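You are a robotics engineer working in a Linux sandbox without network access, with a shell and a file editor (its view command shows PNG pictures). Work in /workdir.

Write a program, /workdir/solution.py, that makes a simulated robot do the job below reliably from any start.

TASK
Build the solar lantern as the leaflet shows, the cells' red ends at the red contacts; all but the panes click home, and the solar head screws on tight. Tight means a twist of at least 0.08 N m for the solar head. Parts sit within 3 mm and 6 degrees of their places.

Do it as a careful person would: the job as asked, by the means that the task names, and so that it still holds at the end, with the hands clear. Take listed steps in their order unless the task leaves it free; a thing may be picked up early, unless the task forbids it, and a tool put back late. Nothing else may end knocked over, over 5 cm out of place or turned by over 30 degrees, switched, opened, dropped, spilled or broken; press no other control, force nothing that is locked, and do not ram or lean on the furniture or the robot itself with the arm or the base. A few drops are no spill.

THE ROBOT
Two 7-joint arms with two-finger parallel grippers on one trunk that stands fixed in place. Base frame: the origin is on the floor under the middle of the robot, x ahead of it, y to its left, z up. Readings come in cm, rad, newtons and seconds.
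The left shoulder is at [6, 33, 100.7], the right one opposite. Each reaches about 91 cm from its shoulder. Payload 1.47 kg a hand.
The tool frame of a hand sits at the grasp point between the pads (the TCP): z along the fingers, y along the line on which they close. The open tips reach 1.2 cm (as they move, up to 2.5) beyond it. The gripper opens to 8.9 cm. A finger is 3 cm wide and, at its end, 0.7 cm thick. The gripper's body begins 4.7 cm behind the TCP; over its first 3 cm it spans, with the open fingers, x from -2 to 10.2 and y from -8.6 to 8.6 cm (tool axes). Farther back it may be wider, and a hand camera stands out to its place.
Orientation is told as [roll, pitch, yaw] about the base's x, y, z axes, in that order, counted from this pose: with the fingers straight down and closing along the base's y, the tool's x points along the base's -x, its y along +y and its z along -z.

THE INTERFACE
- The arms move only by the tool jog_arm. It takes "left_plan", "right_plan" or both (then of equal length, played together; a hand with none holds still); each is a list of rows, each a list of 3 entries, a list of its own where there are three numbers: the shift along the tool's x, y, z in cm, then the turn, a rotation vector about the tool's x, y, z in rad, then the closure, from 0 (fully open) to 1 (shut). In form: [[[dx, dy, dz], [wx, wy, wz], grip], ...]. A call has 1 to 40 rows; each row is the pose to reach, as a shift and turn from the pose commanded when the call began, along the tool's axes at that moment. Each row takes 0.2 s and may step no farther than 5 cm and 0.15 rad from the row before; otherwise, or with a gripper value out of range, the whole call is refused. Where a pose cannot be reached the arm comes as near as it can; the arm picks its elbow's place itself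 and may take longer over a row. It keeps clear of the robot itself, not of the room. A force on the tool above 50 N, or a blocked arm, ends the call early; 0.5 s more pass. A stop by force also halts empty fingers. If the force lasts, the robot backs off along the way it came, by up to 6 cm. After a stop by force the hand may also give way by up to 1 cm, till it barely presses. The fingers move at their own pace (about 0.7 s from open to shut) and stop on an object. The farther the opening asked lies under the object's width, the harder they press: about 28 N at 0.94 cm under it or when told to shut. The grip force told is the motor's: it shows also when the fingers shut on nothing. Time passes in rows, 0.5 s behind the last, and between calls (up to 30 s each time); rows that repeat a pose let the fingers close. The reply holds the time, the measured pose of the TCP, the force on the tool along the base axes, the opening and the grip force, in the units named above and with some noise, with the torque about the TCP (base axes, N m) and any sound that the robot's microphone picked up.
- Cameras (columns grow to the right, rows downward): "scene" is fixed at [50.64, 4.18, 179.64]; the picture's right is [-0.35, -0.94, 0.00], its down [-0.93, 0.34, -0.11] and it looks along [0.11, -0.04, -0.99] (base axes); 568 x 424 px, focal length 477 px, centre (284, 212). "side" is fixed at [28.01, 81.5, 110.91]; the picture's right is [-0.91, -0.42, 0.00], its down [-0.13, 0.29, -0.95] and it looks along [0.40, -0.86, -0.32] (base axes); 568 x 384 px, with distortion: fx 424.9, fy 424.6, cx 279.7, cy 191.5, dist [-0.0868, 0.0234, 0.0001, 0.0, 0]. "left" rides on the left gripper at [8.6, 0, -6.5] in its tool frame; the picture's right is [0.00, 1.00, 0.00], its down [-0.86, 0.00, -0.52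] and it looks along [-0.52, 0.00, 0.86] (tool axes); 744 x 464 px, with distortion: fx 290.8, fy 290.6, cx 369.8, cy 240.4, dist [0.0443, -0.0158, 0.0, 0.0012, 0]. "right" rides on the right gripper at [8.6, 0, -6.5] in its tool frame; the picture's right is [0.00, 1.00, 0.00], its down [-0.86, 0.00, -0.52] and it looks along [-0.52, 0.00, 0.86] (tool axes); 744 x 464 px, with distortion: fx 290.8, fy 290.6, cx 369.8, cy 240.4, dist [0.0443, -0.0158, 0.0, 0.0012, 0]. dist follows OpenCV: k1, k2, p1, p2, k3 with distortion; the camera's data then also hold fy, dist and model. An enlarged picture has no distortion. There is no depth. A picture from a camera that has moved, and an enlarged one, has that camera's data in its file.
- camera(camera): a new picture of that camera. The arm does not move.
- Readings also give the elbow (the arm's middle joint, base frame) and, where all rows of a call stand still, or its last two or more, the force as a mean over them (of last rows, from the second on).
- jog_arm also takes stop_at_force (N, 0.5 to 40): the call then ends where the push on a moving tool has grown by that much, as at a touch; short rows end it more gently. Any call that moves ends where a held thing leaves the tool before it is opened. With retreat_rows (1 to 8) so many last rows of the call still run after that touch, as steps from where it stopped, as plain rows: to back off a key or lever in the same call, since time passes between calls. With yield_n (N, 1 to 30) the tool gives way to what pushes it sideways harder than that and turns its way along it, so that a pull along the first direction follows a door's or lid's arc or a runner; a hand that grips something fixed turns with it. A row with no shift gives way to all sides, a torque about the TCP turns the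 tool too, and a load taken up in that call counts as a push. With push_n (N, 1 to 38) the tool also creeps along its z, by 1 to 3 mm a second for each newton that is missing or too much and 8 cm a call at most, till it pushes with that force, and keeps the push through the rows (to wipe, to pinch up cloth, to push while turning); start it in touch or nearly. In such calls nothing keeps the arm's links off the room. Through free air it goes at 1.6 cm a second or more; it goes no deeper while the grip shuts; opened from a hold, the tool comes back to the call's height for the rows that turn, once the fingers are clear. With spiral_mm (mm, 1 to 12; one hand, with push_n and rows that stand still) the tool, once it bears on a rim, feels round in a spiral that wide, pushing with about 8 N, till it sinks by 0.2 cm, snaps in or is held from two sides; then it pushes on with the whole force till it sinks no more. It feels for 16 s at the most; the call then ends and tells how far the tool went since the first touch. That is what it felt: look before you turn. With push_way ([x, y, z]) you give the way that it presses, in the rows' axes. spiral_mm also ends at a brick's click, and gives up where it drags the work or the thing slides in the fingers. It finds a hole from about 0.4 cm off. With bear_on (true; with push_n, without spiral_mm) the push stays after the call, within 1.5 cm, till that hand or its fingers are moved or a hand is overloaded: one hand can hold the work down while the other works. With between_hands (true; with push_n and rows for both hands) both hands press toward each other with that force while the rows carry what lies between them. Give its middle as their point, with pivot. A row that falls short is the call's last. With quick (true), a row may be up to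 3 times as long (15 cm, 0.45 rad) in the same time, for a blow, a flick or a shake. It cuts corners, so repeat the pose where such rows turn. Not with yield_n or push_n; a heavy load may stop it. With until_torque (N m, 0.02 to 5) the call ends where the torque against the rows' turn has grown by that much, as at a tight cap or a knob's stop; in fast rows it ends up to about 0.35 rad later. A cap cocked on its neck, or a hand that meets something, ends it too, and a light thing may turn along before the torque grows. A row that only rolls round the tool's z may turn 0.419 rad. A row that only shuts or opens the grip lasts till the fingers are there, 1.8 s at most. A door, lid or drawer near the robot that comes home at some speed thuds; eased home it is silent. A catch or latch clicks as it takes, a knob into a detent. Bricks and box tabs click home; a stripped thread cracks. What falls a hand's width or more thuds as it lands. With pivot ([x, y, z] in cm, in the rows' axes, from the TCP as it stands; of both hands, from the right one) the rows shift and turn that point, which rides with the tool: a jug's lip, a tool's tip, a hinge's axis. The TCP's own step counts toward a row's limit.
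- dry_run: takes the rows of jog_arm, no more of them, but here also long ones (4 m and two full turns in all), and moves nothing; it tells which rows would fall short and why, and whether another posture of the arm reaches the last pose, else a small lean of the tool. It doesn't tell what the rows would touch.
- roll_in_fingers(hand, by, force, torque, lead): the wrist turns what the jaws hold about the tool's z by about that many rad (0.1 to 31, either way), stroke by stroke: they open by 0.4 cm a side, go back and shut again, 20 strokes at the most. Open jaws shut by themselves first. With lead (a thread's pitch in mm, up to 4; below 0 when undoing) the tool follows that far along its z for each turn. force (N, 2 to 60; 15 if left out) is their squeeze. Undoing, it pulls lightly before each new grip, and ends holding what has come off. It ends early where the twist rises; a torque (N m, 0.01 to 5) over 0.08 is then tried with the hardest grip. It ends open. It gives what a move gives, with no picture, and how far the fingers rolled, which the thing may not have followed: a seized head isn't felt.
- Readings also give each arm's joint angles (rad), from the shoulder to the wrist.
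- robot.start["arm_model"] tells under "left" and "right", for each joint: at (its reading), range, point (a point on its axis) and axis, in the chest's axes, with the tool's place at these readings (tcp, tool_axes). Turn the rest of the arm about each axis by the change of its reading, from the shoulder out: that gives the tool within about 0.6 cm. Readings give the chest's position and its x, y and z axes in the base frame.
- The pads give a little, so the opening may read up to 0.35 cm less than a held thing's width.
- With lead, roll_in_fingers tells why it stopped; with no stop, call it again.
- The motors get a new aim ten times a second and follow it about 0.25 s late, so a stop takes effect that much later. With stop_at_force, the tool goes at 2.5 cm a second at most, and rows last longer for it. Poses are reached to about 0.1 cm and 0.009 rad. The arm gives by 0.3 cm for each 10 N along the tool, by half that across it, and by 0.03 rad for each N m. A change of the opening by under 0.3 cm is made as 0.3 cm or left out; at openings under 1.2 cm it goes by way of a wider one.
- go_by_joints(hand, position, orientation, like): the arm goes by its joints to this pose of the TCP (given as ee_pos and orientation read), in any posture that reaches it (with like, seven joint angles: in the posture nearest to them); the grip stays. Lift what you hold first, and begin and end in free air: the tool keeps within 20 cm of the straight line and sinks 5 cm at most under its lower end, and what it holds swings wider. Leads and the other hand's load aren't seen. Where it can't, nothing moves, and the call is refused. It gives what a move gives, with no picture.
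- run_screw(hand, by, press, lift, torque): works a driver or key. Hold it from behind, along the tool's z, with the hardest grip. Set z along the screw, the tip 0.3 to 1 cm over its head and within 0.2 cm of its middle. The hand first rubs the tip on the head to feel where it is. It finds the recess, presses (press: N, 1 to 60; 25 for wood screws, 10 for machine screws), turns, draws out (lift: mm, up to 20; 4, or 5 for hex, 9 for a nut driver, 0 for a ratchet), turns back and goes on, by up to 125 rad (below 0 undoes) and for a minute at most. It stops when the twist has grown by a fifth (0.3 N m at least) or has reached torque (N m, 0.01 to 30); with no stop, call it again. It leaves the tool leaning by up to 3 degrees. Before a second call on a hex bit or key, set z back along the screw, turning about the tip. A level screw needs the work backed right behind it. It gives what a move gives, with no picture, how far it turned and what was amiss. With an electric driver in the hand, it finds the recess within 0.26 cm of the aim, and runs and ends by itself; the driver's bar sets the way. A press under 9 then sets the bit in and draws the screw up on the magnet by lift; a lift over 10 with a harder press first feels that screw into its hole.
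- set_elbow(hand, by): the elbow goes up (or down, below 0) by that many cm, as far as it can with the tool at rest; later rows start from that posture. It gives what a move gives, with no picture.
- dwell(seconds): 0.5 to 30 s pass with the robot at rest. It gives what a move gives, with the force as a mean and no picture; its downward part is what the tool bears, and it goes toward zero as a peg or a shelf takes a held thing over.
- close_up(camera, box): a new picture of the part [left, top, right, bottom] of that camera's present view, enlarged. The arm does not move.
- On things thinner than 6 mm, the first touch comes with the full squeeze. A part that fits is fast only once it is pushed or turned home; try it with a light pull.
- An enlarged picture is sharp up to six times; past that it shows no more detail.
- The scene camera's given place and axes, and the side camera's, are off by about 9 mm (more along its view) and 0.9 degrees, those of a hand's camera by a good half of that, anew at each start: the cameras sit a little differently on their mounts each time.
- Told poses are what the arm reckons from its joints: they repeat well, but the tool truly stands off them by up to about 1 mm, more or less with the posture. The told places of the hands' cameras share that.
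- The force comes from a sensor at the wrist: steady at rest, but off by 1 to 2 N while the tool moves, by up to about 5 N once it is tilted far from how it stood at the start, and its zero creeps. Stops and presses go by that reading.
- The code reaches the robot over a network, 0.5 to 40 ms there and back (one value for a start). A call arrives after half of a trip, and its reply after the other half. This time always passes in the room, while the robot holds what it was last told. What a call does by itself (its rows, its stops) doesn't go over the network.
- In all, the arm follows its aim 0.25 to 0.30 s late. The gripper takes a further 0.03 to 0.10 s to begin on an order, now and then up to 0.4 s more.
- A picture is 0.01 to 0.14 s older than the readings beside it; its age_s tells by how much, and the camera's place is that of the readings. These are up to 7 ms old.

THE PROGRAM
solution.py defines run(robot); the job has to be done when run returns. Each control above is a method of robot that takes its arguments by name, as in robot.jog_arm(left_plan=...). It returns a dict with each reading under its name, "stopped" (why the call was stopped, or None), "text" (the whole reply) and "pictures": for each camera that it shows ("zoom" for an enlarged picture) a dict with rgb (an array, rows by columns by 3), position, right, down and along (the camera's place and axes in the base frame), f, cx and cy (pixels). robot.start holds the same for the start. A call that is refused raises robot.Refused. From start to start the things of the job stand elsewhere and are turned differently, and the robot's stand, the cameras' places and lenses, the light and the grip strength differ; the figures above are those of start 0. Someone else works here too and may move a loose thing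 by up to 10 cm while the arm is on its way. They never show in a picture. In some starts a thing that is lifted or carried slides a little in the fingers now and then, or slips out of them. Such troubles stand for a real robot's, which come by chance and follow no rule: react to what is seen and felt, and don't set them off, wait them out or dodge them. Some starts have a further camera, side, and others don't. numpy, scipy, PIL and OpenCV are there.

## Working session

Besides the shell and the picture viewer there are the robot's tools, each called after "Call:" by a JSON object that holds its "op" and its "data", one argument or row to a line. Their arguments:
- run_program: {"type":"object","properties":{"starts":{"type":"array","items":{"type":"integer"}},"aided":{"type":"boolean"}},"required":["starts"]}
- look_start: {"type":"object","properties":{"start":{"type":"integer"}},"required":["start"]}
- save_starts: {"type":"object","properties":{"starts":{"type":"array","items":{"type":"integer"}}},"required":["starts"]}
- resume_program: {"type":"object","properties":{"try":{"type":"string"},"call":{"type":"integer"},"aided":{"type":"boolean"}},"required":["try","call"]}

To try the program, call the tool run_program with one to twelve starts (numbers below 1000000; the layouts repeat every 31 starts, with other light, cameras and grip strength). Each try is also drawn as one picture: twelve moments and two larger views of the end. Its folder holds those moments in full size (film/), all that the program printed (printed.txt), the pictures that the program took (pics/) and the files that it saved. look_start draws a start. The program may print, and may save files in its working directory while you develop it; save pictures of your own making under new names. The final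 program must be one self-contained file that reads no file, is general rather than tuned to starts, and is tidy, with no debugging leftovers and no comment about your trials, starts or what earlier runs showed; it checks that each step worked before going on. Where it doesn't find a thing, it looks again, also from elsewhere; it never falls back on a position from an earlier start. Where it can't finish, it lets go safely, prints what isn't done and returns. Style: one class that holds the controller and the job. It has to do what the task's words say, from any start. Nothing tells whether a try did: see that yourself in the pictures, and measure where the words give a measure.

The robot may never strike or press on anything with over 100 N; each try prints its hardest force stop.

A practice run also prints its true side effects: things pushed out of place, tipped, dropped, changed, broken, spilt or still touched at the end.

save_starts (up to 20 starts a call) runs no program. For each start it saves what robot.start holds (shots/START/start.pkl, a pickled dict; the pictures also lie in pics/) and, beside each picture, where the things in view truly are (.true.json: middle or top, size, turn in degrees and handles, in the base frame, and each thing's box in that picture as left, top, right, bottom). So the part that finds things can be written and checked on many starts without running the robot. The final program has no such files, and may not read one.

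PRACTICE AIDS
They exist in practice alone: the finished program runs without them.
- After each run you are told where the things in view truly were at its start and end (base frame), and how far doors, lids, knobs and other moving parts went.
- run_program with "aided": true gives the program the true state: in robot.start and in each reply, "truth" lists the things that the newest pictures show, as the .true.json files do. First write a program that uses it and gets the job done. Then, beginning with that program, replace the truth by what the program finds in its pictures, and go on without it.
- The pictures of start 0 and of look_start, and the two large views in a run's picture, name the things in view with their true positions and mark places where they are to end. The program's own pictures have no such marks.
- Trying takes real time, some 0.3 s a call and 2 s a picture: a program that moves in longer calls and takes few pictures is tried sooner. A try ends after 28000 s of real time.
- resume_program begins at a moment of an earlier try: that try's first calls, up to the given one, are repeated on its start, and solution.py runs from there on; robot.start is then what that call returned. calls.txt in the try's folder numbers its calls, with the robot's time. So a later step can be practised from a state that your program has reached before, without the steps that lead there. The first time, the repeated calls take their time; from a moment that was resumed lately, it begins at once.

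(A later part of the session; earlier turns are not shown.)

```bash
cd /workdir && sed -n 1730,1874p solution.py
```

```text
            if self.lower(hand, goal, kind is CELL or attempt > 0):
                if kind is PANE or (self.screw_tight(hand) if kind is HEAD else self.click_home(hand)):
                    break
            self.rise(hand, goal[2, 3] + kind.lead - self.tool(hand)[2, 3])
        else:
            raise Mishap(f'the {kind.name} does not go in')
        self.let_go(hand)
        self.check_seated(hand, thing)
        thing.seat = thing.aim

    def check_seated(self, hand, thing):
        """Looks how the lantern stands now, and whether a part that gave no click is all the way in."""
        thing.pose = self.base.pose @ thing.aim
        if lean(self.tool(hand)) > 1:
            self.gaze(hand, self.base.pose[:3, 3] + (0, 0, 7), 32, (PI, 2.2, -2.2, 1.2, -1.2))
        view = self.look(hand, self.outline(thing, self.base), 0.8)
        lantern = self.fit(view, self.base, TURNED if thing.kind is HEAD else NUDGED)
        if lantern is not None:
            self.update(self.base, lantern)
        thing.pose = self.base.pose @ thing.aim
        if 'snap' not in self.heard:
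            view = next(iter(self.side_views(thing)), view) if thing.kind is PANE else view
            play = 0.8 if thing.kind is HEAD else 0.002
            seen = self.fit(view, thing, [play, play, 1.0, 0.001, 0.001, 0.001])
            if seen is None:
                self.lost = thing
                raise Mishap(f'the {thing.kind.name} is not in its seat')
            if (seen - thing.pose)[2, 3] > 0.3:
                thing.pose, thing.askew = seen, True
                raise Mishap(f'the {thing.kind.name} stands too high')

    # -------------------------------------------------------------- the job

    def lay_aside(self, thing, keep_clear=()):
        plan = self.detour(thing, keep_clear=keep_clear)
        if plan is None:
            raise Mishap(f'the {thing.kind.name} cannot be laid aside')
        self.pick(plan)
        self.set_down(plan)

    def prepare_site(self):
        if self.load and self.load is not self.base:
            self.lay_aside(self.load)
        poses, in_the_way = self.building_site()
        for thing in in_the_way:
            self.lay_aside(thing, [poses[0] @ BASE.box])
        if poses:
            plan = self.plan(self.base, self.base.pose, poses, False)
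            if plan is None:
                raise Mishap('the base is out of reach')
            self.pick(plan)
            self.set_down(plan)

    def right_head(self, head):
        """Lays a head that has fallen over back on its open side, by way of its rim: one grip tips it by a quarter turn at most."""
        for _ in range(3):
            if head.pose[2, 2] < 0.5 and (plan := self.detour(head) or self.onto_rim(head)):
                self.pick(plan)
                self.set_down(plan)

    def fit_part(self, kind, seats):
        """Builds in one part of a kind, on the farthest free seat that it can be taken to, by way of the table if need be.

        A part in the hand goes first, then one that has fallen on the lantern, then one that has left its fixture.
        """
        filled = [thing.seat for thing in self.lantern() if thing.kind is kind]
        free = [seat for seat in seats if all(np.linalg.norm((seat - other)[:2, 3]) > 1 for other in filled)]
        free = [self.seats(kind, seat) for seat in sorted(free, key=lambda seat: -(self.base.pose @ seat)[0, 3])]
        loose = sorted((thing for thing in self.things if thing.kind is kind and thing.seat is None), key=lambda thing: -thing.pose[1, 3])
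        loose = [self.load] if self.load else [thing for thing in loose if self.in_lantern(thing, thing.pose)] or loose
        if kind is HEAD:
            self.right_head(loose[0])
        for group in ([thing for thing in loose if thing.stowed == stowed] for stowed in (False, True)):
            plan = self.first_plan(group, free)
            if plan is None and group and (aside := self.detour(group[0], sum(free, []))):
                self.pick(aside)
                self.set_down(aside)
                plan = self.first_plan(group[:1], free)
            if plan:
                self.pick(plan)
                return self.insert(plan)
        if not self.load and (strays := [thing for thing in loose if not thing.stowed]):
            self.lost = strays[0]
            self.wipe_out(strays[0])
        raise Mishap(f'the {kind.name} lies so that it cannot be taken to its place')

    def recover(self, attempt):
        """After a mishap: lifts the hand clear, sees whether it still holds its part, and finds what has gone astray."""
        if self.active and self.tool(self.active)[2, 3] < self.table + 25:
            self.snags.append(self.tool(self.active))
            self.rise(self.active, 3)
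        if self.load:
            with contextlib.suppress(Mishap):
                self.confirm_load([self.look_at_load()])
        if self.lost:
            self.seek(self.lost)
            self.lost = None
        elif attempt > 1 and not self.unknown and not self.load:
            self.review()

    def persist(self, action, *arguments):
        """Does a step of the job, recovering from mishaps and beginning it anew a few times."""
        self.snags = []
        for attempt in range(ATTEMPTS):
            try:
                if attempt:
                    self.recover(attempt)
                return action(*arguments)
            except Mishap as mishap:
                if attempt == ATTEMPTS - 1:
                    raise

    def withdraw(self):
        """Lays down what the hand still holds, and takes both hands clear."""
        if self.load:
            with contextlib.suppress(Mishap):
                self.lay_aside(self.load)
        if self.load:
            self.put_down()
        for hand in HANDS:
            try:
                self.park(hand)
            except Mishap:
                self.glide(hand, shift(z=8) @ self.tool(hand))

    def build(self):
        """Does the whole job, or as much of it as can be done, and says what is left."""
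        left = [kind for kind, seats in STEPS for _ in seats]
        try:
            self.persist(self.survey)
            self.persist(self.feel_table)
            self.persist(self.prepare_site)
            for kind, seats in STEPS:
                for _ in seats:
                    self.persist(self.fit_part, kind, seats)
                    left.remove(kind)
            print('The lantern is built.')
        except Exception as trouble:
            print(f'Stopped: {trouble}. Not built in: {", ".join(kind.name for kind in left)}.')
        with contextlib.suppress(Mishap):
            self.withdraw()


def run(robot):
    LanternBuilder(robot).build()
```

```bash
cd /workdir && grep -n "def seek" -A32 solution.py; python3 -m py_compile solution.py && echo compiles; for s in 305 316; do cmp solution.py runs/075_start$s/solution.py && echo "same as run $s"; done
```

```text
1393:    def seek(self, thing):
1394-        """Finds a thing that is not where it should be: near there first, then all over the table."""
1395-        thing.stowed = False
1396-        if self.inspect(thing, (thing.pose @ thing.kind.box)[:2, 3]):
1397-            return
1398-        for offset in (0, 12):
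1399-            views = [over_table(view, self.front, self.room) for view in self.overview(offset)]
1400-            for _, pose in self.find(views, thing, WORKSPACE)[:2]:
1401-                if self.inspect(thing, (pose @ thing.kind.box)[:2, 3]):
1402-                    return
1403-        raise Mishap(f'the {thing.kind.name} is not to be seen')
1404-
1405-    def review(self):
1406-        """Looks over the table, and finds again whatever has left its place."""
1407-        views = self.overview(0)
1408-        for thing in self.others([self.load, *self.lantern()[1:]]):
1409-            members = self.carried_by(thing)
1410-            support = fine_fit(views, self.model_of(members), thing.pose, thing.pose, [0.1] * 3 + [0.01] * 3, self.blockers(thing.pose, members))[1]
1411-            if support < 0.4 and not thing.stowed and thing.kind is not REST:
1412-                self.locate(views, thing, WORKSPACE, 0.25 * (thing.kind is CELL))
1413-
1414-    # -------------------------------------------------------------- planning
1415-
1416-    def snagged(self, pose):
1417-        """Tells whether the present step has gone wrong twice with the tool at this pose or just over it."""
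1418-        return sum((np.abs(snag - pose)[:3] < np.c_[np.full((3, 3), 0.2), (1, 1, 3)]).all() for snag in self.snags) > 1
1419-
1420-    def strain(self, hand, pose, rise, opening, obstacles):
1421-        """How awkward it is to come straight down to a pose from that high; infinite where it is out of reach or blocked, also from farther up."""
1422-        cost = 6 * lean(pose) ** 2 + 0.01 * abs(pose[1, 3] - self.shoulder(hand)[1])
1423-        boxes = pose @ hand_boxes(opening)
1424-        if bounds(boxes)[0][:, 2].min() < self.table - 0.2 or self.snagged(pose) or clearance(boxes, obstacles, 0.2) < 0.12:
1425-            return math.inf
compiles
same as run 305
same as run 316
```

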